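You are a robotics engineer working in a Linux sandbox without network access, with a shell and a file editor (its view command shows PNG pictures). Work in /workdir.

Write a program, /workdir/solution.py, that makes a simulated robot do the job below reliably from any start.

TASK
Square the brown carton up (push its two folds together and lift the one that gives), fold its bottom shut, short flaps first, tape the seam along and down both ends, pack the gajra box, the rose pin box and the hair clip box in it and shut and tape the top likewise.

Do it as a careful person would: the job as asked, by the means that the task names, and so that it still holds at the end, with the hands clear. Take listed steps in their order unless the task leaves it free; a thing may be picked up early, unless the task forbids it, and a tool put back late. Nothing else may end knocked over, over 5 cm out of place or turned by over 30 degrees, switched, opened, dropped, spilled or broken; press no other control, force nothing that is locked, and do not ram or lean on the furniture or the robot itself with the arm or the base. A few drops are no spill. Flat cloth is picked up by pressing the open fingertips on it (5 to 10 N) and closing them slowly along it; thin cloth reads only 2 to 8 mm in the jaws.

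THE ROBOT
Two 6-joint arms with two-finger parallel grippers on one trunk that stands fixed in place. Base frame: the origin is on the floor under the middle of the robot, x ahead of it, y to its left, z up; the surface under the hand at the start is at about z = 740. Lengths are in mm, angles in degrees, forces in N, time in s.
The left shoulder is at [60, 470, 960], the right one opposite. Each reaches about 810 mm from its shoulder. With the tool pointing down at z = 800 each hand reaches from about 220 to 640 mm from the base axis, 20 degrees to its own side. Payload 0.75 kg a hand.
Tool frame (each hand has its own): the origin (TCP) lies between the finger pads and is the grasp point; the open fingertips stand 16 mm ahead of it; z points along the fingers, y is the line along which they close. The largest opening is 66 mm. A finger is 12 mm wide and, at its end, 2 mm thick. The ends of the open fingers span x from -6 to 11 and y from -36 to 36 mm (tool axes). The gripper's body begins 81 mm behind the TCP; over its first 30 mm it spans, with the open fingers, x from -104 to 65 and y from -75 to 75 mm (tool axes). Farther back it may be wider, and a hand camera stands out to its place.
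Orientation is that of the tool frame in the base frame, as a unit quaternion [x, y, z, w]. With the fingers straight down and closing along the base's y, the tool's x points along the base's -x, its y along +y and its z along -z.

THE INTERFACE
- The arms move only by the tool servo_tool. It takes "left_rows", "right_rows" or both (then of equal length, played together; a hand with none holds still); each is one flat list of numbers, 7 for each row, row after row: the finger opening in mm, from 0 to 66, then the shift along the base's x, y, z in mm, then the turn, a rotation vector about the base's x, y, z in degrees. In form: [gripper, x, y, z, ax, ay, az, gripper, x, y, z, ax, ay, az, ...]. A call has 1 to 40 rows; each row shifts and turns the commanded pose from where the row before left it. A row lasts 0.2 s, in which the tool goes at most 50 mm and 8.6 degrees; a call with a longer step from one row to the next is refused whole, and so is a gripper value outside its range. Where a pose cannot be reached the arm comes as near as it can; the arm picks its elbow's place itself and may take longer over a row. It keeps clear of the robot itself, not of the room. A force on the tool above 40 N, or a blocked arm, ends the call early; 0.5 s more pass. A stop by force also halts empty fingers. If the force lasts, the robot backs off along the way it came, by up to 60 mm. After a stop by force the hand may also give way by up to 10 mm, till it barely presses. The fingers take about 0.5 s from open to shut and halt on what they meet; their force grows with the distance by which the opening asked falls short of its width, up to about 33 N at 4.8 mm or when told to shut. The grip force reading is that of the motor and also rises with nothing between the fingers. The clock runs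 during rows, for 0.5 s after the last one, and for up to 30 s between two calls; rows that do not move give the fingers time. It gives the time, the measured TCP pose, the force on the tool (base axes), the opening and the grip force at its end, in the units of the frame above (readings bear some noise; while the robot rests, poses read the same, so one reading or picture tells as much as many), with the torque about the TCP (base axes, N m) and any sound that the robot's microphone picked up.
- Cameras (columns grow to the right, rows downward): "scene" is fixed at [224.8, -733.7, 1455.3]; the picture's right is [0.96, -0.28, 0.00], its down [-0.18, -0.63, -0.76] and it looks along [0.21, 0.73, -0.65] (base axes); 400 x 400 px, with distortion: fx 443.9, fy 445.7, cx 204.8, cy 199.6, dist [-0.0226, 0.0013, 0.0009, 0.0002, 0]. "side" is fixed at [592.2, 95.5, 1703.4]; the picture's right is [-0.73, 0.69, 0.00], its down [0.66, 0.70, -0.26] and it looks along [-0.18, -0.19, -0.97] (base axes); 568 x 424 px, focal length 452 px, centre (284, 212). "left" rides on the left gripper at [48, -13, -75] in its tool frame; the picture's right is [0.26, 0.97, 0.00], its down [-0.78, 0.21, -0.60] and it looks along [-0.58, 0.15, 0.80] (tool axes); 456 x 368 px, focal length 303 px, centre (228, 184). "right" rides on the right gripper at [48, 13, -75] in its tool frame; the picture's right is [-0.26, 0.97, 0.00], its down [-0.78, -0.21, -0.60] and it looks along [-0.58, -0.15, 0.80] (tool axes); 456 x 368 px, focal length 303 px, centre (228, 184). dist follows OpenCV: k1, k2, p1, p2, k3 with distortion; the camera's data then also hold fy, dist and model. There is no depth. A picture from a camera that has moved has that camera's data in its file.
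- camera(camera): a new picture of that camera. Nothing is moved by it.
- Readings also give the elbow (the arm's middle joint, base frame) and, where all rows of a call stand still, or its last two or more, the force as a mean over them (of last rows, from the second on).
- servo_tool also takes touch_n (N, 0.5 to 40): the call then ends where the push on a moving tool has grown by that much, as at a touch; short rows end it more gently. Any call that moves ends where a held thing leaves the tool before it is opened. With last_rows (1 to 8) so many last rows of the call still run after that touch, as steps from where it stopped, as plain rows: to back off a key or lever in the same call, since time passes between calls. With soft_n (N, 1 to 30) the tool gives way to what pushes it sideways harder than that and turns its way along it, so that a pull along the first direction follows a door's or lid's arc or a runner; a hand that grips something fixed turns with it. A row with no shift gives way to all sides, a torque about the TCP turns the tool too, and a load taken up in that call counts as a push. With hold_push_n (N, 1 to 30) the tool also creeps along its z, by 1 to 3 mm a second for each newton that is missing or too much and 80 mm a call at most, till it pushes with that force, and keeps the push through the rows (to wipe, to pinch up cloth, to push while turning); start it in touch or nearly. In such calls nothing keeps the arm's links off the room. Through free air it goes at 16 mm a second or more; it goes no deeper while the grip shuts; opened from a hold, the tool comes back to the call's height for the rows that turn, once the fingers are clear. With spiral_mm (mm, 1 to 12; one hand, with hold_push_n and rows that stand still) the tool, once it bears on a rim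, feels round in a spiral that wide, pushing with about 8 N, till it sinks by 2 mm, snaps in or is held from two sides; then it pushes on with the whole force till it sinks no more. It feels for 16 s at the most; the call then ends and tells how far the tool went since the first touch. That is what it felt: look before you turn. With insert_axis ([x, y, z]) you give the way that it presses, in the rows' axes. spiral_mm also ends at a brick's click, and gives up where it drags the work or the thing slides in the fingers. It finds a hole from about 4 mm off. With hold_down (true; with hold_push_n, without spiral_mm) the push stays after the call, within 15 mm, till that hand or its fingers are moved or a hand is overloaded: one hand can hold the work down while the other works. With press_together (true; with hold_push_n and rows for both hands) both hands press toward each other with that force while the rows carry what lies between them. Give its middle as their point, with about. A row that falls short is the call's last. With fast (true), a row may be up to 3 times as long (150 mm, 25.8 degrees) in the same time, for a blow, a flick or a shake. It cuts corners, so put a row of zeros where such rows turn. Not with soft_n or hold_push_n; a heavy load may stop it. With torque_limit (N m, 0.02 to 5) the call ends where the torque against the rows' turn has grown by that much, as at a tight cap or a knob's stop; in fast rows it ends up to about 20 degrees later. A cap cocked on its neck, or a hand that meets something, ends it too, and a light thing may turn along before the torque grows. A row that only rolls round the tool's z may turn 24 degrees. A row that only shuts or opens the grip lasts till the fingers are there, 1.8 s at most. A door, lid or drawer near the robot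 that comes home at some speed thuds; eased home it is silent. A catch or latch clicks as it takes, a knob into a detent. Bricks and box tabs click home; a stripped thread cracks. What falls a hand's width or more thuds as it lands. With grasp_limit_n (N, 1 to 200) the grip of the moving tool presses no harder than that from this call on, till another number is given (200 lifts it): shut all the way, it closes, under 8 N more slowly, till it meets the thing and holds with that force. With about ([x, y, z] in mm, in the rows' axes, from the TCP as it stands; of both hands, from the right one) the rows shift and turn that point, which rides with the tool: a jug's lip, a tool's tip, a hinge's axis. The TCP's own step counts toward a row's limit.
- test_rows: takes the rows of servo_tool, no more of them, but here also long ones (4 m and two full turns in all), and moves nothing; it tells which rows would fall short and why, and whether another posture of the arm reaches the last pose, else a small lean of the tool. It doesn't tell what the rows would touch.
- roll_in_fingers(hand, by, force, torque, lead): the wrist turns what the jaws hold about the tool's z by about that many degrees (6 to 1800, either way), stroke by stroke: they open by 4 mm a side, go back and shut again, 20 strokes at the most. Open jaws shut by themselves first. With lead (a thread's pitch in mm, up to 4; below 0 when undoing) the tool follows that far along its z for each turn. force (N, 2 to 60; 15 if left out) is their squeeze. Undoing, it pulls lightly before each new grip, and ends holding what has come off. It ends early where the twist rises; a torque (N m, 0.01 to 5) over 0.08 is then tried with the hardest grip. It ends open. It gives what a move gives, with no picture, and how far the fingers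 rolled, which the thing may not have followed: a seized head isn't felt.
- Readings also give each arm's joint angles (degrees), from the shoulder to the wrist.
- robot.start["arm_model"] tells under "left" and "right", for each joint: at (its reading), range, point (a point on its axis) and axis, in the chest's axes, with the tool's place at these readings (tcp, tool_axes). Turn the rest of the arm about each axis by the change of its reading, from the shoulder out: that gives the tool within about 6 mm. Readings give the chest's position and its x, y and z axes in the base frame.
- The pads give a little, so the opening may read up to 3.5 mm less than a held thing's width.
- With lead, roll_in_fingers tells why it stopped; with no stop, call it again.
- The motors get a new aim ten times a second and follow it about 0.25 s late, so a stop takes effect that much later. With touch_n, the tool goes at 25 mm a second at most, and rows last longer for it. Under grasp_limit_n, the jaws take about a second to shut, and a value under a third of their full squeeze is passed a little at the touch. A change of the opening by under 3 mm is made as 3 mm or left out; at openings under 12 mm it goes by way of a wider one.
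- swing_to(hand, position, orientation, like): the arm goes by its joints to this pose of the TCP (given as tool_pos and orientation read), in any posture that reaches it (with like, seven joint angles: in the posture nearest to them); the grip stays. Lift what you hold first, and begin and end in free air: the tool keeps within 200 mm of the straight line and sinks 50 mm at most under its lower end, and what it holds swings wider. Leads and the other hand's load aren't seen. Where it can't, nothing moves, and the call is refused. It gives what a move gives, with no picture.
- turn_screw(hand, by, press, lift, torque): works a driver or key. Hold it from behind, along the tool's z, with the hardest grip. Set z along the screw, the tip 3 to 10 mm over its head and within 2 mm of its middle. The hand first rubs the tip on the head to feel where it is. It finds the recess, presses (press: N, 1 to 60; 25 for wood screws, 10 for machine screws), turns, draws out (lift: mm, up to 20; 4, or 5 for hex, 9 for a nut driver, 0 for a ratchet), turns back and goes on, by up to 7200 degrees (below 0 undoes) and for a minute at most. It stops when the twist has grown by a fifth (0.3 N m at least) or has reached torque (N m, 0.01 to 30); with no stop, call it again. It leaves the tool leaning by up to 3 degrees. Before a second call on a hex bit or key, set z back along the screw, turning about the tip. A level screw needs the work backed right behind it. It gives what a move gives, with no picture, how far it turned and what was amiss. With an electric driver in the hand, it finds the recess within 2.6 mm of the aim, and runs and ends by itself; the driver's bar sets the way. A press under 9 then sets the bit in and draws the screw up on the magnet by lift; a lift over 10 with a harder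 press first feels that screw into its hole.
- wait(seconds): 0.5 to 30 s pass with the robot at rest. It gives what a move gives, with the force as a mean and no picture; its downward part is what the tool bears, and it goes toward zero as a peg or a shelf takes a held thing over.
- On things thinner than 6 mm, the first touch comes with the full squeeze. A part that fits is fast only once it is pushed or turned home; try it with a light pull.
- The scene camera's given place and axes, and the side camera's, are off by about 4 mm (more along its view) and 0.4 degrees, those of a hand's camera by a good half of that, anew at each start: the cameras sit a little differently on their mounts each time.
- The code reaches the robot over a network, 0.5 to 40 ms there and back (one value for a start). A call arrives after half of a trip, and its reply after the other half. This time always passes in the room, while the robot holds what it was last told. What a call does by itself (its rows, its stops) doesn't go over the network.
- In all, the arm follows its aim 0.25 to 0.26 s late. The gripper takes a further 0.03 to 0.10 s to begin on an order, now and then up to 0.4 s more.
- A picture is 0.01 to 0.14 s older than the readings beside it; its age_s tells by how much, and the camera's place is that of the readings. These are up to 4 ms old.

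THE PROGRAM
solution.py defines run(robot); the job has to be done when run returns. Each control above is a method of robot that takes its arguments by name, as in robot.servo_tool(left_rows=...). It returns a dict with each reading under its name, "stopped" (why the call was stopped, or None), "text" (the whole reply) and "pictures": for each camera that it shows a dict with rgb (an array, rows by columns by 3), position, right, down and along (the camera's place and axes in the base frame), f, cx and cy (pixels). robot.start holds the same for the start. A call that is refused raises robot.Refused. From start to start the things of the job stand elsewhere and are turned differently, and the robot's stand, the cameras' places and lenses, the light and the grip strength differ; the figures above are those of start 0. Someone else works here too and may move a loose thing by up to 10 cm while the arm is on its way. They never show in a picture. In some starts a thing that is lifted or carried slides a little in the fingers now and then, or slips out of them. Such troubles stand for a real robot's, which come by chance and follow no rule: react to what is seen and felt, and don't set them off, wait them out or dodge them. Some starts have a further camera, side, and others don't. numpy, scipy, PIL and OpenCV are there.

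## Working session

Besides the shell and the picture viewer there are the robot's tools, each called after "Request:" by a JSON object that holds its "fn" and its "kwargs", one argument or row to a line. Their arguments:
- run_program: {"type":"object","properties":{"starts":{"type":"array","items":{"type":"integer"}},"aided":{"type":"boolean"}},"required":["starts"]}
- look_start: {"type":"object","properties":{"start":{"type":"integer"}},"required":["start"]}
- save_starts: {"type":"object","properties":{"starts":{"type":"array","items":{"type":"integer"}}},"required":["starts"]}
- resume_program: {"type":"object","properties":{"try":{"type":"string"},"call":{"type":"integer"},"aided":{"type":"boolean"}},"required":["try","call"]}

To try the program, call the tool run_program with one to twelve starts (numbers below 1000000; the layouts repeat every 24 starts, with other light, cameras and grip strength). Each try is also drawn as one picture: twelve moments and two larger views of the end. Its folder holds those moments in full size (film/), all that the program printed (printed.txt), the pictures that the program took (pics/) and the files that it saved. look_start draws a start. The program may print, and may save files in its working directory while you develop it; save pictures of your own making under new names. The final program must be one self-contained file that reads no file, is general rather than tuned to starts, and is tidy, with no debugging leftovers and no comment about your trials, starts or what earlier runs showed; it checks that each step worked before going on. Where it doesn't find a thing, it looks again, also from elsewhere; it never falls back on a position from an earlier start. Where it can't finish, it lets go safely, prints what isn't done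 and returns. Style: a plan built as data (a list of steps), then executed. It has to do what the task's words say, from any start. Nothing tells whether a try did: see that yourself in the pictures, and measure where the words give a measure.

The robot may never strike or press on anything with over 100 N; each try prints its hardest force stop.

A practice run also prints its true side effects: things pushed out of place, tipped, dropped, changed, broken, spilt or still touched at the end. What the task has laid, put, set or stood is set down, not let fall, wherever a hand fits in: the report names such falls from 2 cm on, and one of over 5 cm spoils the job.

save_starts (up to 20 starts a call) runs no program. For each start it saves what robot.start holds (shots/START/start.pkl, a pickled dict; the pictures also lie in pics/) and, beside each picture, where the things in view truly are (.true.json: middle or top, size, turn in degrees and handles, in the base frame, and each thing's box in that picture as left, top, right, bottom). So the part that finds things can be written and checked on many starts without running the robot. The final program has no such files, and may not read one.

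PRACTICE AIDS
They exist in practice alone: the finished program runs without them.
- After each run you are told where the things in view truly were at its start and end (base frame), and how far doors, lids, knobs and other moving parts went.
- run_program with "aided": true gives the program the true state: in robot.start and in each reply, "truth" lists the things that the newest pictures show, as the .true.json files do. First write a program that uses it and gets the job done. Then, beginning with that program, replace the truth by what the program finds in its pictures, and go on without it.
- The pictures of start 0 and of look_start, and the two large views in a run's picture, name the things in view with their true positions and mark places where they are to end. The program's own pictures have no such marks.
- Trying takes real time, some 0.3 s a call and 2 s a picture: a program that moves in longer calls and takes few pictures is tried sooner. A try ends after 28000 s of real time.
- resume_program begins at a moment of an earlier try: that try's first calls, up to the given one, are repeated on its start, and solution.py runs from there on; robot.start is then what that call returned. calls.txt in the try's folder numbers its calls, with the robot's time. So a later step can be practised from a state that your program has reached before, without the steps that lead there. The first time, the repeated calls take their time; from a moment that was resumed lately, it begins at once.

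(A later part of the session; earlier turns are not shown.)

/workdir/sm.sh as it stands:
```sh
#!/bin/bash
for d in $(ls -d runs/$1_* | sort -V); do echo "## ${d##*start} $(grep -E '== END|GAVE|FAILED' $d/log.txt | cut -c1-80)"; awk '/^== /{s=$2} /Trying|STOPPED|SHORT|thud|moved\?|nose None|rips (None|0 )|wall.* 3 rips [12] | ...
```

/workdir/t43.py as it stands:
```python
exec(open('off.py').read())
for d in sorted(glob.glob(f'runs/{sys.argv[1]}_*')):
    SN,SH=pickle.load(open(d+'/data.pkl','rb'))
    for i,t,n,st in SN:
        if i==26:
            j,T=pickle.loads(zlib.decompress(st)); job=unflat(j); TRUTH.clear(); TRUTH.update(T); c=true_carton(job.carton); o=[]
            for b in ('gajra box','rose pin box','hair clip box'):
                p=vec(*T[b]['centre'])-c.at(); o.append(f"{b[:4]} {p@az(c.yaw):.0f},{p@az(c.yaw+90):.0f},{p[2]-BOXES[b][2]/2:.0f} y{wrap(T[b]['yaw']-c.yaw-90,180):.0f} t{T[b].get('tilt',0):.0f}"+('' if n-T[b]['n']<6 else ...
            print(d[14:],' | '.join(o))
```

Request:
{"fn": "run_program", "kwargs": {
  "starts": [92,99,101,102,110,111,112,113,114,115,116,117],
  "aided": true
}}

```text
start 92: the program ran to its end; ended at 1863 s after 862 calls; force stops 0; side effects: none; picture: runs/132_start92/film.png
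truly, at the start (base frame, mm): gajra box middle [375.0, 122.0, 758.0], turned -160.0 degrees; brown carton inside top [402.0, -78.0, 813.0], turned -100.0 degrees; rose pin box middle [509.0, 154.0, 755.0], turned 79.0 degrees; hair clip box middle [652.0, 188.0, 757.0], turned 35.0 degrees; brown carton left bottom flap middle [370.0, -42.0, 748.0], turned to 0.0 degrees (shut 90.0, open 0.0); brown carton front bottom flap middle [361.0, -71.0, 742.0], turned to 0.0 degrees (shut 90.0, open 0.0); brown carton back bottom flap middle [335.0, -208.0, 751.0], turned to 0.0 degrees (shut 90.0, open 0.0); brown carton left wall middle [446.0, -56.0, 748.0], turned to 2.0 degrees (shut 90.0, open 0.0); brown carton right bottom flap middle [334.0, -238.0, 744.0], turned to -0.0 degrees (shut 90.0, open 0.0); brown carton back wall middle [415.0, -223.0, 751.0], turned to 178.0 degrees (shut 90.0, open 0.0); brown carton left top flap middle [523.0, -70.0, 748.0], turned to 0.0 degrees (shut 90.0, open 0.0); brown carton right wall middle [410.0, -253.0, 744.0], turned to 2.0 degrees (shut 90.0, open 0.0); brown carton front top flap middle [521.0, -100.0, 742.0], turned to 0.0 degrees (shut 90.0, open 0.0); brown carton back top flap middle [495.0, -238.0, 751.0], turned to 0.0 degrees (shut 90.0, open 0.0)
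truly, at the end (base frame, mm): brown carton middle [345.0, -83.0, 787.0], turned 161.0 degrees; red tape gun middle [453.0, -408.0, 769.0], turned 17.0 degrees; brown carton front top flap middle [357.0, -50.0, 833.0], turned to 90.3 degrees (shut 90.0, open 0.0); silk kerchief middle [463.0, -641.0, 765.0], its own corners [[355.0, -660.0, 804.0], [375.0, -545.0, 740.0], [603.0, -679.0, 741.0], [513.0, -765.0, 776.0]], 27% lying open; brown carton left top flap middle [430.0, -38.0, 829.0], turned to 90.0 degrees (shut 90.0, open 0.0); brown carton back top flap middle [379.0, 19.0, 833.0], turned to 90.3 degrees (shut 90.0, open 0.0); brown carton right top flap middle [306.0, 7.0, 829.0], turned to 90.0 degrees (shut 90.0, open 0.0); brown carton back wall middle [391.0, 53.0, 787.0], turned to 90.7 degrees (shut 90.0, open 0.0)
truly, parts that move: brown carton left bottom flap turns from 90 (shut) to 0 (open) degrees: 0 at the start, -0.2 to 136 on the way, 89.7 at the end; brown carton front bottom flap turns from 90 (shut) to 0 (open) degrees: 0 at the start, 0 to 90.4 on the way, 90 at the end; brown carton back bottom flap turns from 90 (shut) to 0 (open) degrees: 0 at the start, 0 to 90.4 on the way, 90 at the end; brown carton left wall turns from 90 (shut) to 0 (open) degrees: 2 at the start, 2 to 135 on the way, 89.3 at the end; brown carton right bottom flap turns from 90 (shut) to 0 (open) degrees: -0 at the start, -0 to 133.6 on the way, 89.7 at the end; brown carton back wall turns from 90 (shut) to 0 (open) degrees: 178 at the start, 45 to 178 on the way, 90.7 at the end; brown carton left top flap turns from 90 (shut) to 0 (open) degrees: 0 at the start, -0.1 to 129.3 on the way, 90 at the end; brown carton right wall turns from 90 (shut) to 0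 (open) degrees: 2 at the start, 2 to 135 on the way, 89.3 at the end

start 99: the program ran to its end; ended at 2402 s after 1069 calls; force stops 0; side effects: none; picture: runs/132_start99/film.png
truly, at the start (base frame, mm): gajra box middle [299.0, 128.0, 758.0], turned -166.0 degrees; brown carton inside top [406.0, -126.0, 813.0], turned -96.0 degrees; rose pin box middle [430.0, 150.0, 755.0], turned -90.0 degrees; hair clip box middle [459.0, 25.0, 757.0], turned -9.0 degrees; brown carton back bottom flap middle [350.0, -261.0, 751.0], turned to 0.0 degrees (shut 90.0, open 0.0); brown carton back wall middle [430.0, -270.0, 751.0], turned to 178.0 degrees (shut 90.0, open 0.0); brown carton right bottom flap middle [350.0, -291.0, 744.0], turned to -0.0 degrees (shut 90.0, open 0.0); brown carton front bottom flap middle [364.0, -122.0, 742.0], turned to 0.0 degrees (shut 90.0, open 0.0); brown carton right wall middle [427.0, -300.0, 744.0], turned to 2.0 degrees (shut 90.0, open 0.0); brown carton left bottom flap middle [371.0, -92.0, 748.0], turned to 0.0 degrees (shut 90.0, open 0.0); brown carton left wall middle [448.0, -101.0, 748.0], turned to 2.0 degrees (shut 90.0, open 0.0); brown carton back top flap middle [511.0, -278.0, 751.0], turned to 0.0 degrees (shut 90.0, open 0.0); brown carton right top flap middle [504.0, -308.0, 744.0], turned to -0.0 degrees (shut 90.0, open 0.0); brown carton front top flap middle [526.0, -139.0, 742.0], turned to 0.0 degrees (shut 90.0, open 0.0); brown carton left top flap middle [525.0, -109.0, 748.0], turned to 0.0 degrees (shut 90.0, open 0.0); red tape gun middle [412.0, -487.0, 769.0], turned 2.0 degrees
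truly, at the end (base frame, mm): brown carton middle [351.0, -80.0, 787.0], turned 161.0 degrees; red tape gun middle [422.0, -484.0, 769.0], turned 5.0 degrees; brown carton front top flap middle [362.0, -46.0, 833.0], turned to 90.1 degrees (shut 90.0, open 0.0); silk kerchief middle [413.0, -691.0, 765.0], its own corners [[305.0, -710.0, 804.0], [325.0, -595.0, 740.0], [553.0, -729.0, 741.0], [463.0, -815.0, 776.0]], 27% lying open; brown carton back top flap middle [384.0, 23.0, 833.0], turned to 90.3 degrees (shut 90.0, open 0.0); brown carton left top flap middle [436.0, -33.0, 829.0], turned to 90.0 degrees (shut 90.0, open 0.0); brown carton back wall middle [395.0, 57.0, 787.0], turned to 90.9 degrees (shut 90.0, open 0.0); brown carton right top flap middle [311.0, 10.0, 829.0], turned to 90.0 degrees (shut 90.0, open 0.0)
truly, parts that move: brown carton back bottom flap turns from 90 (shut) to 0 (open) degrees: 0 at the start, -0.4 to 90.4 on the way, 89.9 at the end; brown carton back wall turns from 90 (shut) to 0 (open) degrees: 178 at the start, 45 to 178 on the way, 90.9 at the end; brown carton right bottom flap turns from 90 (shut) to 0 (open) degrees: -0 at the start, -0 to 137.8 on the way, 89.7 at the end; brown carton front bottom flap turns from 90 (shut) to 0 (open) degrees: 0 at the start, -0.2 to 90.4 on the way, 89.9 at the end; brown carton right wall turns from 90 (shut) to 0 (open) degrees: 2 at the start, 2 to 135 on the way, 89.1 at the end; brown carton left bottom flap turns from 90 (shut) to 0 (open) degrees: 0 at the start, 0 to 136.8 on the way, 89.7 at the end; brown carton left wall turns from 90 (shut) to 0 (open) degrees: 2 at the start, 2 to 135 on the way, 89.1 at the end; brown carton back top flap turns from 90 (shut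) to 0 (open) degrees: 0 at the start, -110.4 to 90.4 on the way, 90.3 at the end

start 101: the program ran to its end; ended at 1466 s after 643 calls; force stops 0; side effects: none; picture: runs/132_start101/film.png
truly, at the start (base frame, mm): gajra box middle [353.0, 4.0, 758.0], turned -86.0 degrees; brown carton inside top [403.0, -216.0, 813.0], turned -90.0 degrees; rose pin box middle [453.0, 4.0, 755.0], turned -95.0 degrees; hair clip box middle [595.0, -95.0, 757.0], turned 84.0 degrees; brown carton back bottom flap middle [362.0, -356.0, 751.0], turned to 0.0 degrees (shut 90.0, open 0.0); brown carton right bottom flap middle [366.0, -386.0, 744.0], turned to -0.0 degrees (shut 90.0, open 0.0); brown carton back wall middle [443.0, -356.0, 751.0], turned to 178.0 degrees (shut 90.0, open 0.0); brown carton right wall middle [443.0, -386.0, 744.0], turned to 2.0 degrees (shut 90.0, open 0.0); brown carton front bottom flap middle [362.0, -216.0, 742.0], turned to 0.0 degrees (shut 90.0, open 0.0); brown carton left bottom flap middle [366.0, -186.0, 748.0], turned to 0.0 degrees (shut 90.0, open 0.0); brown carton back top flap middle [524.0, -356.0, 751.0], turned to 0.0 degrees (shut 90.0, open 0.0); brown carton left wall middle [443.0, -186.0, 748.0], turned to 2.0 degrees (shut 90.0, open 0.0); brown carton right top flap middle [520.0, -386.0, 744.0], turned to -0.0 degrees (shut 90.0, open 0.0); brown carton front top flap middle [524.0, -216.0, 742.0], turned to 0.0 degrees (shut 90.0, open 0.0); brown carton left top flap middle [520.0, -186.0, 748.0], turned to 0.0 degrees (shut 90.0, open 0.0); red tape gun middle [462.0, -587.0, 769.0], turned 2.0 degrees
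truly, at the end (base frame, mm): brown carton middle [354.0, -120.0, 787.0], turned 161.0 degrees; brown carton front top flap middle [366.0, -86.0, 833.0], turned to 90.2 degrees (shut 90.0, open 0.0); brown carton left top flap middle [440.0, -74.0, 829.0], turned to 90.0 degrees (shut 90.0, open 0.0); red tape gun middle [484.0, -589.0, 769.0], turned 1.0 degrees; brown carton right top flap middle [315.0, -30.0, 829.0], turned to 90.0 degrees (shut 90.0, open 0.0); brown carton back top flap middle [389.0, -18.0, 833.0], turned to 90.3 degrees (shut 90.0, open 0.0); brown carton left wall middle [474.0, -86.0, 787.0], turned to 89.6 degrees (shut 90.0, open 0.0)
truly, parts that move: brown carton back bottom flap turns from 90 (shut) to 0 (open) degrees: 0 at the start, -0.4 to 90.4 on the way, 90 at the end; brown carton right bottom flap turns from 90 (shut) to 0 (open) degrees: -0 at the start, -0 to 139.6 on the way, 89.9 at the end; brown carton back wall turns from 90 (shut) to 0 (open) degrees: 178 at the start, 45 to 178 on the way, 90.4 at the end; brown carton right wall turns from 90 (shut) to 0 (open) degrees: 2 at the start, 2 to 135 on the way, 89.6 at the end; brown carton front bottom flap turns from 90 (shut) to 0 (open) degrees: 0 at the start, 0 to 90.4 on the way, 90 at the end; brown carton left bottom flap turns from 90 (shut) to 0 (open) degrees: 0 at the start, -0.3 to 139.1 on the way, 89.7 at the end; brown carton back top flap turns from 90 (shut) to 0 (open) degrees: 0 at the start, -115.3 to 90.4 on the way, 90.3 at the end; brown carton left wall turns from 90 (shut) to 0 (open) degrees: 2 at the start, 2 to 135 on the way, 89.6 at the end

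start 102: the program ran to its end; ended at 1452 s after 634 calls; force stops 0; side effects: none; picture: runs/132_start102/film.png
truly, at the start (base frame, mm): brown carton middle [366.0, -62.0, 742.0], turned -60.0 degrees; gajra box middle [390.0, 175.0, 758.0], turned 152.0 degrees; brown carton inside top [332.0, -82.0, 813.0], turned -60.0 degrees; rose pin box middle [699.0, 173.0, 755.0], turned -49.0 degrees; hair clip box middle [523.0, 91.0, 757.0], turned 48.0 degrees; brown carton back bottom flap middle [366.0, -224.0, 751.0], turned to 0.0 degrees (shut 90.0, open 0.0); brown carton back wall middle [437.0, -183.0, 751.0], turned to 178.0 degrees (shut 90.0, open 0.0); brown carton front bottom flap middle [296.0, -103.0, 742.0], turned to 0.0 degrees (shut 90.0, open 0.0); brown carton back top flap middle [507.0, -142.0, 751.0], turned to 0.0 degrees (shut 90.0, open 0.0); brown carton left bottom flap middle [284.0, -75.0, 748.0], turned to 0.0 degrees (shut 90.0, open 0.0); brown carton left wall middle [351.0, -36.0, 748.0], turned to 2.0 degrees (shut 90.0, open 0.0); brown carton front top flap middle [436.0, -21.0, 742.0], turned to 0.0 degrees (shut 90.0, open 0.0); brown carton left top flap middle [418.0, 3.0, 748.0], turned to 0.0 degrees (shut 90.0, open 0.0); red tape gun middle [441.0, -393.0, 769.0], turned -1.0 degrees; carton leaflet middle [734.0, -147.0, 873.0], turned -92.0 degrees
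truly, at the end (base frame, mm): brown carton middle [354.0, -84.0, 787.0], turned 163.0 degrees; silk kerchief middle [463.0, -641.0, 765.0], its own corners [[355.0, -660.0, 804.0], [375.0, -545.0, 740.0], [603.0, -679.0, 741.0], [513.0, -765.0, 776.0]], 27% lying open; red tape gun middle [454.0, -386.0, 769.0], turned -1.0 degrees
truly, parts that move: brown carton back bottom flap turns from 90 (shut) to 0 (open) degrees: 0 at the start, -0.9 to 90.3 on the way, 90 at the end; brown carton back wall turns from 90 (shut) to 0 (open) degrees: 178 at the start, 45 to 178 on the way, 90.2 at the end; brown carton front bottom flap turns from 90 (shut) to 0 (open) degrees: 0 at the start, -0.7 to 90.4 on the way, 90 at the end; brown carton back top flap turns from 90 (shut) to 0 (open) degrees: 0 at the start, -113.4 to 90.3 on the way, 90.3 at the end; brown carton left bottom flap turns from 90 (shut) to 0 (open) degrees: 0 at the start, -0.3 to 135.5 on the way, 89.7 at the end; brown carton left wall turns from 90 (shut) to 0 (open) degrees: 2 at the start, 2 to 135 on the way, 89.8 at the end; brown carton front top flap turns from 90 (shut) to 0 (open) degrees: 0 at the start, -1.1 to 90.3 on the way, 90.2 at the end; brown carton left top flap turns from 90 (shut) to 0 (open) degrees: 0 at the start, 0 to 127 on the way, 90 at the end

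start 110: the program ran to its end; ended at 1875 s after 839 calls; force stops 0; side effects: none; picture: runs/132_start110/film.png
truly, at the start (base frame, mm): brown carton middle [397.0, -129.0, 742.0], turned -90.0 degrees; gajra box middle [297.0, 59.0, 758.0], turned 108.0 degrees; brown carton inside top [358.0, -129.0, 813.0], turned -90.0 degrees; rose pin box middle [520.0, 186.0, 755.0], turned 10.0 degrees; hair clip box middle [429.0, 52.0, 757.0], turned -49.0 degrees; brown carton left bottom flap middle [320.0, -99.0, 748.0], turned to 0.0 degrees (shut 90.0, open 0.0); brown carton left wall middle [397.0, -99.0, 748.0], turned to 2.0 degrees (shut 90.0, open 0.0); brown carton back bottom flap middle [315.0, -269.0, 751.0], turned to 0.0 degrees (shut 90.0, open 0.0); brown carton back wall middle [396.0, -269.0, 751.0], turned to 178.0 degrees (shut 90.0, open 0.0); brown carton front bottom flap middle [316.0, -129.0, 742.0], turned to 0.0 degrees (shut 90.0, open 0.0); brown carton right bottom flap middle [319.0, -299.0, 744.0], turned to -0.0 degrees (shut 90.0, open 0.0); brown carton left top flap middle [475.0, -100.0, 748.0], turned to 0.0 degrees (shut 90.0, open 0.0); brown carton right wall middle [396.0, -299.0, 744.0], turned to 2.0 degrees (shut 90.0, open 0.0); brown carton back top flap middle [478.0, -270.0, 751.0], turned to 0.0 degrees (shut 90.0, open 0.0); brown carton right top flap middle [474.0, -300.0, 744.0], turned to -0.0 degrees (shut 90.0, open 0.0); brown carton front top flap middle [478.0, -130.0, 742.0], turned to 0.0 degrees (shut 90.0, open 0.0)
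truly, at the end (base frame, mm): brown carton middle [336.0, -86.0, 787.0], turned 163.0 degrees; silk kerchief middle [413.0, -691.0, 765.0], its own corners [[305.0, -710.0, 804.0], [325.0, -595.0, 740.0], [553.0, -729.0, 741.0], [463.0, -815.0, 776.0]], 27% lying open; red tape gun middle [414.0, -468.0, 769.0], turned 16.0 degrees; brown carton back top flap middle [365.0, 18.0, 833.0], turned to 90.3 degrees (shut 90.0, open 0.0); brown carton back wall middle [375.0, 53.0, 787.0], turned to 91.1 degrees (shut 90.0, open 0.0)
truly, parts that move: brown carton left bottom flap turns from 90 (shut) to 0 (open) degrees: 0 at the start, 0 to 135.4 on the way, 89.7 at the end; brown carton left wall turns from 90 (shut) to 0 (open) degrees: 2 at the start, 2 to 135 on the way, 88.9 at the end; brown carton back bottom flap turns from 90 (shut) to 0 (open) degrees: 0 at the start, -0.2 to 90.4 on the way, 90 at the end; brown carton back wall turns from 90 (shut) to 0 (open) degrees: 178 at the start, 45 to 178 on the way, 91.1 at the end; brown carton front bottom flap turns from 90 (shut) to 0 (open) degrees: 0 at the start, -0.1 to 90.4 on the way, 90 at the end; brown carton right bottom flap turns from 90 (shut) to 0 (open) degrees: -0 at the start, -0.1 to 135.7 on the way, 89.9 at the end; brown carton left top flap turns from 90 (shut) to 0 (open) degrees: 0 at the start, 0 to 126.4 on the way, 90 at the end; brown carton right wall turns from 90 (shut) to 0 (open) degrees: 2 at the start, 2 to 135 on the way, 88.9 at the end

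start 111: the program ran to its end; ended at 1614 s after 734 calls; force stops 0; side effects: none; picture: runs/132_start111/film.png
truly, at the start (base frame, mm): brown carton middle [416.0, -94.0, 742.0], turned -71.0 degrees; gajra box middle [318.0, 163.0, 758.0], turned -73.0 degrees; brown carton inside top [379.0, -106.0, 813.0], turned -71.0 degrees; rose pin box middle [450.0, 147.0, 755.0], turned 49.0 degrees; hair clip box middle [685.0, 143.0, 757.0], turned 45.0 degrees; brown carton left bottom flap middle [333.0, -90.0, 748.0], turned to 0.0 degrees (shut 90.0, open 0.0); brown carton front bottom flap middle [339.0, -119.0, 742.0], turned to 0.0 degrees (shut 90.0, open 0.0); brown carton left wall middle [407.0, -65.0, 748.0], turned to 2.0 degrees (shut 90.0, open 0.0); brown carton back bottom flap middle [384.0, -252.0, 751.0], turned to 0.0 degrees (shut 90.0, open 0.0); brown carton back wall middle [461.0, -226.0, 751.0], turned to 178.0 degrees (shut 90.0, open 0.0); brown carton right bottom flap middle [397.0, -279.0, 744.0], turned to -0.0 degrees (shut 90.0, open 0.0); brown carton left top flap middle [480.0, -40.0, 748.0], turned to 0.0 degrees (shut 90.0, open 0.0); brown carton front top flap middle [493.0, -68.0, 742.0], turned to 0.0 degrees (shut 90.0, open 0.0); brown carton back top flap middle [538.0, -200.0, 751.0], turned to 0.0 degrees (shut 90.0, open 0.0); red tape gun middle [440.0, -410.0, 769.0], turned 3.0 degrees; carton leaflet middle [727.0, -184.0, 873.0], turned -88.0 degrees
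truly, at the end (base frame, mm): brown carton middle [362.0, -87.0, 787.0], turned 162.0 degrees; red tape gun middle [452.0, -422.0, 769.0], turned -7.0 degrees; silk kerchief middle [463.0, -641.0, 765.0], its own corners [[355.0, -660.0, 804.0], [375.0, -545.0, 740.0], [603.0, -679.0, 741.0], [513.0, -765.0, 776.0]], 27% lying open
truly, parts that move: brown carton left bottom flap turns from 90 (shut) to 0 (open) degrees: 0 at the start, 0 to 134.7 on the way, 89.8 at the end; brown carton front bottom flap turns from 90 (shut) to 0 (open) degrees: 0 at the start, -0.3 to 90.3 on the way, 90 at the end; brown carton left wall turns from 90 (shut) to 0 (open) degrees: 2 at the start, 2 to 135 on the way, 89.4 at the end; brown carton back bottom flap turns from 90 (shut) to 0 (open) degrees: 0 at the start, -0.3 to 90.4 on the way, 90 at the end; brown carton back wall turns from 90 (shut) to 0 (open) degrees: 178 at the start, 45 to 178 on the way, 90.6 at the end; brown carton right bottom flap turns from 90 (shut) to 0 (open) degrees: -0 at the start, -0.3 to 130.9 on the way, 89.7 at the end; brown carton left top flap turns from 90 (shut) to 0 (open) degrees: 0 at the start, 0 to 128.8 on the way, 90 at the end; brown carton front top flap turns from 90 (shut) to 0 (open) degrees: 0 at the start, -0.5 to 90.3 on the way, 90 at the end

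start 112: the program ran to its end; ended at 1464 s after 678 calls; force stops 0; side effects: none; picture: runs/132_start112/film.png
truly, at the start (base frame, mm): brown carton middle [371.0, -51.0, 742.0], turned -93.0 degrees; gajra box middle [387.0, 113.0, 758.0], turned -167.0 degrees; brown carton inside top [332.0, -49.0, 813.0], turned -93.0 degrees; rose pin box middle [387.0, 213.0, 755.0], turned -17.0 degrees; hair clip box middle [512.0, 115.0, 757.0], turned 71.0 degrees; brown carton back wall middle [365.0, -191.0, 751.0], turned to 178.0 degrees (shut 90.0, open 0.0); brown carton back bottom flap middle [284.0, -187.0, 751.0], turned to 0.0 degrees (shut 90.0, open 0.0); brown carton front bottom flap middle [290.0, -47.0, 742.0], turned to 0.0 degrees (shut 90.0, open 0.0); brown carton left wall middle [373.0, -21.0, 748.0], turned to 2.0 degrees (shut 90.0, open 0.0); brown carton left bottom flap middle [295.0, -17.0, 748.0], turned to 0.0 degrees (shut 90.0, open 0.0); brown carton right wall middle [363.0, -221.0, 744.0], turned to 2.0 degrees (shut 90.0, open 0.0); brown carton right bottom flap middle [286.0, -217.0, 744.0], turned to -0.0 degrees (shut 90.0, open 0.0); brown carton back top flap middle [446.0, -194.0, 751.0], turned to 0.0 degrees (shut 90.0, open 0.0); brown carton front top flap middle [453.0, -55.0, 742.0], turned to 0.0 degrees (shut 90.0, open 0.0); brown carton left top flap middle [450.0, -24.0, 748.0], turned to 0.0 degrees (shut 90.0, open 0.0); brown carton right top flap middle [441.0, -224.0, 744.0], turned to -0.0 degrees (shut 90.0, open 0.0)
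truly, at the end (base frame, mm): brown carton middle [347.0, -91.0, 787.0], turned 159.0 degrees; red tape gun middle [430.0, -415.0, 769.0], turned 17.0 degrees; brown carton front top flap middle [360.0, -57.0, 833.0], turned to 90.2 degrees (shut 90.0, open 0.0); silk kerchief middle [413.0, -641.0, 765.0], its own corners [[305.0, -660.0, 804.0], [325.0, -545.0, 740.0], [553.0, -679.0, 741.0], [463.0, -765.0, 776.0]], 27% lying open; brown carton left top flap middle [434.0, -47.0, 829.0], turned to 90.0 degrees (shut 90.0, open 0.0)
truly, parts that move: brown carton back wall turns from 90 (shut) to 0 (open) degrees: 178 at the start, 45 to 178 on the way, 90.3 at the end; brown carton back bottom flap turns from 90 (shut) to 0 (open) degrees: 0 at the start, -1 to 90.4 on the way, 90.1 at the end; brown carton front bottom flap turns from 90 (shut) to 0 (open) degrees: 0 at the start, -0.2 to 90.3 on the way, 90.1 at the end; brown carton left wall turns from 90 (shut) to 0 (open) degrees: 2 at the start, 2 to 135 on the way, 89.7 at the end; brown carton left bottom flap turns from 90 (shut) to 0 (open) degrees: 0 at the start, -0.3 to 132.9 on the way, 89.8 at the end; brown carton right wall turns from 90 (shut) to 0 (open) degrees: 2 at the start, 2 to 135 on the way, 89.7 at the end; brown carton right bottom flap turns from 90 (shut) to 0 (open) degrees: -0 at the start, -0 to 132.2 on the way, 89.7 at the end; brown carton back top flap turns from 90 (shut) to 0 (open) degrees: 0 at the start, -114.1 to 90.4 on the way, 90.3 at the end

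start 113: the program ran to its end; ended at 1320 s after 605 calls; force stops 0; side effects: none; picture: runs/132_start113/film.png
truly, at the start (base frame, mm): brown carton middle [424.0, -127.0, 742.0], turned -61.0 degrees; gajra box middle [380.0, 127.0, 758.0], turned 101.0 degrees; brown carton inside top [389.0, -146.0, 813.0], turned -61.0 degrees; rose pin box middle [528.0, 96.0, 755.0], turned -76.0 degrees; hair clip box middle [674.0, 127.0, 757.0], turned -154.0 degrees; brown carton front bottom flap middle [353.0, -166.0, 742.0], turned to 0.0 degrees (shut 90.0, open 0.0); brown carton back bottom flap middle [421.0, -288.0, 751.0], turned to 0.0 degrees (shut 90.0, open 0.0); brown carton left bottom flap middle [341.0, -138.0, 748.0], turned to 0.0 degrees (shut 90.0, open 0.0); brown carton right bottom flap middle [439.0, -313.0, 744.0], turned to -0.0 degrees (shut 90.0, open 0.0); brown carton back wall middle [492.0, -249.0, 751.0], turned to 178.0 degrees (shut 90.0, open 0.0); brown carton left wall middle [409.0, -100.0, 748.0], turned to 2.0 degrees (shut 90.0, open 0.0); brown carton left top flap middle [477.0, -63.0, 748.0], turned to 0.0 degrees (shut 90.0, open 0.0); brown carton front top flap middle [495.0, -87.0, 742.0], turned to 0.0 degrees (shut 90.0, open 0.0); brown carton back top flap middle [563.0, -209.0, 751.0], turned to 0.0 degrees (shut 90.0, open 0.0); red tape gun middle [483.0, -486.0, 769.0], turned 8.0 degrees
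truly, at the end (base frame, mm): brown carton middle [384.0, -84.0, 787.0], turned 157.0 degrees; red tape gun middle [489.0, -489.0, 769.0], turned 7.0 degrees; brown carton front top flap middle [398.0, -51.0, 833.0], turned to 90.3 degrees (shut 90.0, open 0.0); brown carton right top flap middle [351.0, 8.0, 829.0], turned to 90.0 degrees (shut 90.0, open 0.0)
truly, parts that move: brown carton front bottom flap turns from 90 (shut) to 0 (open) degrees: 0 at the start, -0.6 to 90.3 on the way, 90 at the end; brown carton back bottom flap turns from 90 (shut) to 0 (open) degrees: 0 at the start, -1.5 to 90.4 on the way, 90 at the end; brown carton left bottom flap turns from 90 (shut) to 0 (open) degrees: 0 at the start, -0.3 to 135.9 on the way, 89.7 at the end; brown carton right bottom flap turns from 90 (shut) to 0 (open) degrees: -0 at the start, -0 to 136.8 on the way, 89.7 at the end; brown carton back wall turns from 90 (shut) to 0 (open) degrees: 178 at the start, 45 to 178 on the way, 90.4 at the end; brown carton left wall turns from 90 (shut) to 0 (open) degrees: 2 at the start, 2 to 135 on the way, 89.6 at the end; brown carton left top flap turns from 90 (shut) to 0 (open) degrees: 0 at the start, 0 to 127.6 on the way, 90 at the end; brown carton front top flap turns from 90 (shut) to 0 (open) degrees: 0 at the start, 0 to 90.3 on the way, 90.3 at the end

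start 114: the program ran to its end; ended at 1434 s after 634 calls; force stops 0; side effects: none; picture: runs/132_start114/film.png
truly, at the start (base frame, mm): gajra box middle [373.0, 154.0, 758.0], turned -72.0 degrees; brown carton inside top [418.0, -46.0, 813.0], turned -114.0 degrees; rose pin box middle [463.0, 137.0, 755.0], turned -87.0 degrees; hair clip box middle [629.0, 153.0, 757.0], turned -4.0 degrees; brown carton back wall middle [398.0, -190.0, 751.0], turned to 178.0 degrees (shut 90.0, open 0.0); brown carton back bottom flap middle [323.0, -158.0, 751.0], turned to 0.0 degrees (shut 90.0, open 0.0); brown carton back top flap middle [472.0, -223.0, 751.0], turned to 0.0 degrees (shut 90.0, open 0.0); brown carton front bottom flap middle [379.0, -30.0, 742.0], turned to 0.0 degrees (shut 90.0, open 0.0); brown carton left wall middle [466.0, -35.0, 748.0], turned to 2.0 degrees (shut 90.0, open 0.0); brown carton left bottom flap middle [395.0, -4.0, 748.0], turned to 0.0 degrees (shut 90.0, open 0.0); brown carton front top flap middle [528.0, -95.0, 742.0], turned to 0.0 degrees (shut 90.0, open 0.0); brown carton left top flap middle [537.0, -66.0, 748.0], turned to 0.0 degrees (shut 90.0, open 0.0); carton leaflet middle [710.0, -114.0, 873.0], turned -87.0 degrees; red tape gun middle [524.0, -487.0, 769.0], turned -4.0 degrees
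truly, at the end (base frame, mm): brown carton middle [351.0, -77.0, 787.0], turned 161.0 degrees; red tape gun middle [522.0, -477.0, 769.0], turned 8.0 degrees; silk kerchief middle [463.0, -691.0, 765.0], its own corners [[355.0, -710.0, 804.0], [375.0, -595.0, 740.0], [603.0, -729.0, 741.0], [513.0, -815.0, 776.0]], 27% lying open
truly, parts that move: brown carton back wall turns from 90 (shut) to 0 (open) degrees: 178 at the start, 45 to 178 on the way, 90.3 at the end; brown carton back bottom flap turns from 90 (shut) to 0 (open) degrees: 0 at the start, -0.4 to 90.4 on the way, 90 at the end; brown carton back top flap turns from 90 (shut) to 0 (open) degrees: 0 at the start, -111.2 to 90.3 on the way, 90.3 at the end; brown carton front bottom flap turns from 90 (shut) to 0 (open) degrees: 0 at the start, -0.1 to 90.4 on the way, 90 at the end; brown carton left wall turns from 90 (shut) to 0 (open) degrees: 2 at the start, 2 to 135 on the way, 89.7 at the end; brown carton left bottom flap turns from 90 (shut) to 0 (open) degrees: 0 at the start, 0 to 134 on the way, 89.7 at the end; brown carton front top flap turns from 90 (shut) to 0 (open) degrees: 0 at the start, -1.4 to 90.4 on the way, 90.3 at the end; brown carton left top flap turns from 90 (shut) to 0 (open) degrees: 0 at the start, 0 to 129.2 on the way, 90 at the end

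start 115: the program ran to its end; ended at 1501 s after 648 calls; force stops 0; side effects: none; picture: runs/132_start115/film.png
truly, at the start (base frame, mm): brown carton middle [354.0, -72.0, 742.0], turned -73.0 degrees; gajra box middle [352.0, 137.0, 758.0], turned 131.0 degrees; brown carton inside top [316.0, -83.0, 813.0], turned -73.0 degrees; rose pin box middle [525.0, 14.0, 755.0], turned 72.0 degrees; hair clip box middle [478.0, 164.0, 757.0], turned -63.0 degrees; brown carton back bottom flap middle [317.0, -229.0, 751.0], turned to 0.0 degrees (shut 90.0, open 0.0); brown carton front bottom flap middle [276.0, -95.0, 742.0], turned to 0.0 degrees (shut 90.0, open 0.0); brown carton back wall middle [395.0, -206.0, 751.0], turned to 178.0 degrees (shut 90.0, open 0.0); brown carton left bottom flap middle [272.0, -65.0, 748.0], turned to 0.0 degrees (shut 90.0, open 0.0); brown carton left wall middle [346.0, -43.0, 748.0], turned to 2.0 degrees (shut 90.0, open 0.0); brown carton right bottom flap middle [329.0, -257.0, 744.0], turned to -0.0 degrees (shut 90.0, open 0.0); brown carton right wall middle [404.0, -235.0, 744.0], turned to 2.0 degrees (shut 90.0, open 0.0); brown carton back top flap middle [473.0, -182.0, 751.0], turned to 0.0 degrees (shut 90.0, open 0.0); brown carton left top flap middle [420.0, -21.0, 748.0], turned to 0.0 degrees (shut 90.0, open 0.0); brown carton front top flap middle [432.0, -48.0, 742.0], turned to 0.0 degrees (shut 90.0, open 0.0); brown carton right top flap middle [478.0, -212.0, 744.0], turned to -0.0 degrees (shut 90.0, open 0.0)
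truly, at the end (base frame, mm): brown carton middle [354.0, -85.0, 787.0], turned 162.0 degrees; silk kerchief middle [463.0, -641.0, 765.0], its own corners [[355.0, -660.0, 804.0], [375.0, -545.0, 740.0], [603.0, -679.0, 741.0], [513.0, -765.0, 776.0]], 27% lying open; brown carton back top flap middle [386.0, 18.0, 833.0], turned to 90.3 degrees (shut 90.0, open 0.0); brown carton back wall middle [397.0, 52.0, 787.0], turned to 90.4 degrees (shut 90.0, open 0.0); brown carton right top flap middle [312.0, 4.0, 829.0], turned to 90.0 degrees (shut 90.0, open 0.0)
truly, parts that move: brown carton back bottom flap turns from 90 (shut) to 0 (open) degrees: 0 at the start, -1.5 to 90.4 on the way, 90 at the end; brown carton front bottom flap turns from 90 (shut) to 0 (open) degrees: 0 at the start, -0.1 to 90.4 on the way, 90 at the end; brown carton back wall turns from 90 (shut) to 0 (open) degrees: 178 at the start, 45 to 178 on the way, 90.4 at the end; brown carton left bottom flap turns from 90 (shut) to 0 (open) degrees: 0 at the start, 0 to 136.9 on the way, 89.7 at the end; brown carton left wall turns from 90 (shut) to 0 (open) degrees: 2 at the start, 2 to 135 on the way, 89.6 at the end; brown carton right bottom flap turns from 90 (shut) to 0 (open) degrees: -0 at the start, -0 to 134.6 on the way, 89.7 at the end; brown carton right wall turns from 90 (shut) to 0 (open) degrees: 2 at the start, 2 to 135 on the way, 89.6 at the end; brown carton back top flap turns from 90 (shut) to 0 (open) degrees: 0 at the start, -113.4 to 90.3 on the way, 90.3 at the end

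start 116: the program ran to its end; ended at 1732 s after 772 calls; force stops 0; side effects: none; picture: runs/132_start116/film.png
truly, at the start (base frame, mm): brown carton middle [441.0, -85.0, 742.0], turned -100.0 degrees; gajra box middle [375.0, 122.0, 758.0], turned -160.0 degrees; brown carton inside top [402.0, -78.0, 813.0], turned -100.0 degrees; rose pin box middle [509.0, 154.0, 755.0], turned 79.0 degrees; hair clip box middle [652.0, 188.0, 757.0], turned 35.0 degrees; brown carton front bottom flap middle [361.0, -71.0, 742.0], turned to 0.0 degrees (shut 90.0, open 0.0); brown carton left bottom flap middle [370.0, -42.0, 748.0], turned to 0.0 degrees (shut 90.0, open 0.0); brown carton back bottom flap middle [335.0, -208.0, 751.0], turned to 0.0 degrees (shut 90.0, open 0.0); brown carton left wall middle [446.0, -56.0, 748.0], turned to 2.0 degrees (shut 90.0, open 0.0); brown carton right bottom flap middle [334.0, -238.0, 744.0], turned to -0.0 degrees (shut 90.0, open 0.0); brown carton back wall middle [415.0, -223.0, 751.0], turned to 178.0 degrees (shut 90.0, open 0.0); brown carton right wall middle [410.0, -253.0, 744.0], turned to 2.0 degrees (shut 90.0, open 0.0); brown carton left top flap middle [523.0, -70.0, 748.0], turned to 0.0 degrees (shut 90.0, open 0.0); brown carton front top flap middle [521.0, -100.0, 742.0], turned to 0.0 degrees (shut 90.0, open 0.0); brown carton back top flap middle [495.0, -238.0, 751.0], turned to 0.0 degrees (shut 90.0, open 0.0); red tape gun middle [441.0, -415.0, 769.0], turned 10.0 degrees
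truly, at the end (base frame, mm): brown carton middle [349.0, -84.0, 787.0], turned 162.0 degrees; silk kerchief middle [463.0, -641.0, 765.0], its own corners [[355.0, -660.0, 804.0], [375.0, -545.0, 740.0], [603.0, -679.0, 741.0], [513.0, -765.0, 776.0]], 27% lying open; red tape gun middle [452.0, -409.0, 769.0], turned 17.0 degrees; brown carton back top flap middle [380.0, 19.0, 833.0], turned to 90.3 degrees (shut 90.0, open 0.0); brown carton back wall middle [391.0, 53.0, 787.0], turned to 91.7 degrees (shut 90.0, open 0.0); brown carton right top flap middle [308.0, 6.0, 829.0], turned to 90.0 degrees (shut 90.0, open 0.0)
truly, parts that move: brown carton front bottom flap turns from 90 (shut) to 0 (open) degrees: 0 at the start, -0.1 to 90.4 on the way, 90 at the end; brown carton left bottom flap turns from 90 (shut) to 0 (open) degrees: 0 at the start, -0.3 to 135.7 on the way, 89.8 at the end; brown carton back bottom flap turns from 90 (shut) to 0 (open) degrees: 0 at the start, 0 to 90.4 on the way, 90 at the end; brown carton left wall turns from 90 (shut) to 0 (open) degrees: 2 at the start, 2 to 135 on the way, 88.3 at the end; brown carton right bottom flap turns from 90 (shut) to 0 (open) degrees: -0 at the start, -0 to 135.5 on the way, 89.7 at the end; brown carton back wall turns from 90 (shut) to 0 (open) degrees: 178 at the start, 45 to 178 on the way, 91.7 at the end; brown carton right wall turns from 90 (shut) to 0 (open) degrees: 2 at the start, 2 to 135 on the way, 88.3 at the end; brown carton left top flap turns from 90 (shut) to 0 (open) degrees: 0 at the start, 0 to 128.2 on the way, 90 at the end

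start 117: the program ran to its end; ended at 1539 s after 663 calls; force stops 0; side effects: none; picture: runs/132_start117/film.png
truly, at the start (base frame, mm): brown carton middle [434.0, -39.0, 742.0], turned -90.0 degrees; gajra box middle [314.0, 191.0, 758.0], turned 104.0 degrees; brown carton inside top [394.0, -38.0, 813.0], turned -90.0 degrees; rose pin box middle [456.0, 182.0, 755.0], turned -82.0 degrees; hair clip box middle [554.0, 157.0, 757.0], turned -74.0 degrees; brown carton front bottom flap middle [353.0, -38.0, 742.0], turned to 0.0 degrees (shut 90.0, open 0.0); brown carton left bottom flap middle [357.0, -8.0, 748.0], turned to 0.0 degrees (shut 90.0, open 0.0); brown carton back bottom flap middle [352.0, -178.0, 751.0], turned to 0.0 degrees (shut 90.0, open 0.0); brown carton left wall middle [434.0, -9.0, 748.0], turned to 2.0 degrees (shut 90.0, open 0.0); brown carton back wall middle [433.0, -179.0, 751.0], turned to 178.0 degrees (shut 90.0, open 0.0); brown carton right bottom flap middle [355.0, -208.0, 744.0], turned to -0.0 degrees (shut 90.0, open 0.0); brown carton right wall middle [433.0, -209.0, 744.0], turned to 2.0 degrees (shut 90.0, open 0.0); brown carton left top flap middle [511.0, -9.0, 748.0], turned to 0.0 degrees (shut 90.0, open 0.0); brown carton front top flap middle [515.0, -39.0, 742.0], turned to 0.0 degrees (shut 90.0, open 0.0); brown carton back top flap middle [514.0, -179.0, 751.0], turned to 0.0 degrees (shut 90.0, open 0.0); brown carton right top flap middle [510.0, -209.0, 744.0], turned to -0.0 degrees (shut 90.0, open 0.0)
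truly, at the end (base frame, mm): brown carton middle [352.0, -90.0, 787.0], turned 160.0 degrees; silk kerchief middle [463.0, -641.0, 765.0], its own corners [[355.0, -660.0, 804.0], [375.0, -545.0, 740.0], [603.0, -679.0, 741.0], [513.0, -765.0, 776.0]], 27% lying open; brown carton back top flap middle [388.0, 12.0, 833.0], turned to 90.3 degrees (shut 90.0, open 0.0); brown carton right top flap middle [314.0, 0.0, 829.0], turned to 90.0 degrees (shut 90.0, open 0.0); brown carton back wall middle [400.0, 45.0, 787.0], turned to 90.4 degrees (shut 90.0, open 0.0)
truly, parts that move: brown carton front bottom flap turns from 90 (shut) to 0 (open) degrees: 0 at the start, -0.6 to 90.4 on the way, 90 at the end; brown carton left bottom flap turns from 90 (shut) to 0 (open) degrees: 0 at the start, -0.1 to 136.9 on the way, 89.7 at the end; brown carton back bottom flap turns from 90 (shut) to 0 (open) degrees: 0 at the start, -1 to 90.4 on the way, 90 at the end; brown carton left wall turns from 90 (shut) to 0 (open) degrees: 2 at the start, 2 to 135 on the way, 89.6 at the end; brown carton back wall turns from 90 (shut) to 0 (open) degrees: 178 at the start, 45 to 178 on the way, 90.4 at the end; brown carton right bottom flap turns from 90 (shut) to 0 (open) degrees: -0 at the start, -0 to 132.9 on the way, 89.7 at the end; brown carton right wall turns from 90 (shut) to 0 (open) degrees: 2 at the start, 2 to 135 on the way, 89.6 at the end; brown carton left top flap turns from 90 (shut) to 0 (open) degrees: 0 at the start, 0 to 129.4 on the way, 90 at the end
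```

```bash
cd /workdir && ./sm.sh 132 14 2>&1 | cut -c1-200 | head -220
```

```text
## 92 == END [1863|862] T 368,-15,162 sh91 f90,90,90,90
14: roll_wall -1 -9 3 rips 2 RRS g23
32: roll_wall 1 -9 3 rips 0 S g27
32: roll_top 66 88 44 rips 0 g21
32: Trying to shut and tape the top: the gun has slipped or caught on the carton.
32: HEARD thud
32: STOPPED stopped in row 10 (right hand): the held thing left the tool
32: The right hand did not get clear: stopped in row 10 (right hand): the held thing left the tool.
## 99 == END [2402|1069] T 373,-12,162 sh91 f90,90,90,90
14: roll_wall 1 -9 3 rips 2 RR g24
14: roll_wall 1 -4 3 rips None g22
14: roll_top 66 88 -1 rips 0 g22
14: roll_top 66 88 12 rips 0 g22
14: roll_top 66 88 -14 rips 0 g22
14: roll_top 66 88 25 rips 0 g22
14: roll_top 66 88 -27 rips 0 g22
14: Trying to shut and tape the bottom: the tape does not stick to the seam.
13: STOPPED stopped in row 10 (right hand): the held thing left the tool
13: Trying to shut and tape the bottom: stopped in row 10 (right hand): the held thing left the tool.
14: roll_wall 1 -9 3 rips None g22
14: roll_top 66 88 -8 rips 0 g22
14: roll_top 66 88 -20 rips 0 S g21
14: roll_top 66 88 18 rips 0 g21
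## 101 == END [1466|643] T 380,-51,162 sh90 f90,90,90,90
32: roll_wall -1 -9 1 rips 0 g23
## 102 == END [1452|634] T 377,-15,164 sh90 f90,90,90,90
33: HEARD thud thud
33: STOPPED stopped in row 7 (right hand): the held thing left the tool
33: Trying to shut and tape the top: stopped in row 7 (right hand): the held thing left the tool.
## 110 == END [1875|839] T 356,-16,165 sh91 f90,90,90,90
6: Trying to square the carton up: the right hand cannot get at the carton's open end.
14: roll_wall -1 -9 3 rips None R g22
14: roll_top -86 97 6 rips 0 g22
14: roll_top -86 97 18 rips 0 g22
14: Trying to shut and tape the bottom: the tape does not stick to the seam.
14: STOPPED stopped in row 13 (right hand): the held thing left the tool
14: The right hand did not get clear: stopped in row 13 (right hand): the held thing left the tool.
14: roll_wall 1 -9 3 rips 2 RR g26
14: roll_wall 1 -4 3 rips None S g22
33: HEARD thud
33: STOPPED stopped in row 15 (right hand): the held thing left the tool
33: Trying to shut and tape the top: stopped in row 15 (right hand): the held thing left the tool.
33: STOPPED stopped in row 14 (right hand): the held thing left the tool
33: Trying to shut and tape the top: stopped in row 14 (right hand): the held thing left the tool.
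## 111 == END [1614|734] T 386,-18,163 sh91 f90,90,90,90
32: roll_wall 1 -9 3 rips 2 RRS g22
32: roll_wall 1 -4 3 rips 2 RRSRR g22
32: Trying to shut and tape the top: the gun has slipped or caught on the carton.
## 112 == END [1464|678] T 375,-22,161 sh90 f90,90,90,90
23: Trying to pack the hair clip box: the hair clip box could not be gripped.
23: Trying to pack the hair clip box: the hair clip box could not be gripped.
## 113 == END [1320|605] T 414,-18,158 sh90 f90,90,90,90
## 114 == END [1434|634] T 375,-8,162 sh90 f90,90,90,90
## 115 == END [1501|648] T 376,-16,163 sh90 f90,90,90,90
## 116 == END [1732|772] T 370,-16,162 sh92 f90,90,90,90
13: HEARD thud
13: STOPPED stopped in row 5 (right hand): the held thing left the tool
13: Trying to shut and tape the bottom: stopped in row 5 (right hand): the held thing left the tool.
14: roll_wall 1 -9 3 rips 0 g21
14: Trying to shut and tape the bottom: the gun has slipped or caught on the carton.
15: HEARD thud
15: STOPPED stopped in row 16 (right hand): the held thing left the tool
15: Trying to shut and tape the bottom: stopped in row 16 (right hand): the held thing left the tool.
32: roll_wall 1 -9 3 rips 2 RR g23
## 117 == END [1539|663] T 376,-22,161 sh90 f90,90,90,90
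33: HEARD thud
33: STOPPED stopped (right hand): the held thing left the tool
33: Trying to shut and tape the top: stopped (right hand): the held thing left the tool.
```

```bash
cd /workdir && python3 t43.py 132; python3 t54.py 132; ls -la m.png
```

```text
101 gajr -58,4,7 y0 t0 old9 | rose -0,-2,4 y-1 t0 | hair 64,-8,7 y-2 t0
102 gajr -66,5,7 y-2 t0 | rose 2,5,4 y-2 t0 | hair 67,-10,7 y0 t0
102 gajr -69,8,7 y-2 t0 old98 | rose 1,6,4 y-2 t0 | hair 22,173,7 y1 t0 old154
110 gajr -63,5,7 y3 t0 | rose 2,-7,4 y1 t0 | hair 65,-15,7 y3 t0
110 gajr -68,6,7 y2 t0 old75 | rose -0,-8,4 y0 t0 | hair -11,183,7 y0 t0 old131
110 gajr -68,6,7 y2 t0 old108 | rose -0,-8,4 y0 t0 | hair -11,183,7 y0 t0 old164
111 gajr -68,4,7 y0 t0 | rose -2,-3,4 y-1 t0 | hair 66,-7,7 y-1 t0
111 gajr -62,19,7 y-1 t0 old162 | rose 0,-1,4 y-1 t0 | hair 71,-5,7 y-2 t0 old140
112 gajr -73,7,7 y-2 t0 | rose -1,-1,4 y-1 t0 | hair 63,-10,7 y1 t0
113 gajr -63,6,7 y-4 t0 | rose 1,-0,4 y-1 t0 | hair 66,-7,7 y0 t0
114 gajr -68,9,7 y-5 t0 | rose -1,1,4 y0 t0 | hair 64,-6,7 y0 t0
115 gajr -60,7,7 y-4 t0 | rose 4,-2,4 y-1 t0 | hair 67,-4,7 y1 t0
116 gajr -65,4,7 y-3 t0 | rose 2,3,4 y1 t0 | hair 66,-8,7 y1 t0
117 gajr -62,7,7 y-4 t0 | rose 3,2,4 y-1 t0 | hair 66,-1,7 y1 t0
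117 gajr -65,4,7 y-3 t0 old55 | rose 0,-0,4 y0 t0 | hair 60,1,7 y1 t0 old120
92 gajr -64,5,7 y-2 t0 | rose -1,-1,4 y1 t0 | hair 62,-13,7 y-0 t0
92 gajr -68,7,7 y-2 t0 old91 | rose -4,1,3 y0 t0 old113 | hair 61,-12,7 y0 t0 old113
99 gajr -66,6,8 y-1 t0 | rose -0,-3,4 y-0 t1 | hair 64,-5,8 y-2 t0
-rw-r--r-- 1 agent agent 475474 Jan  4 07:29 m.png
```

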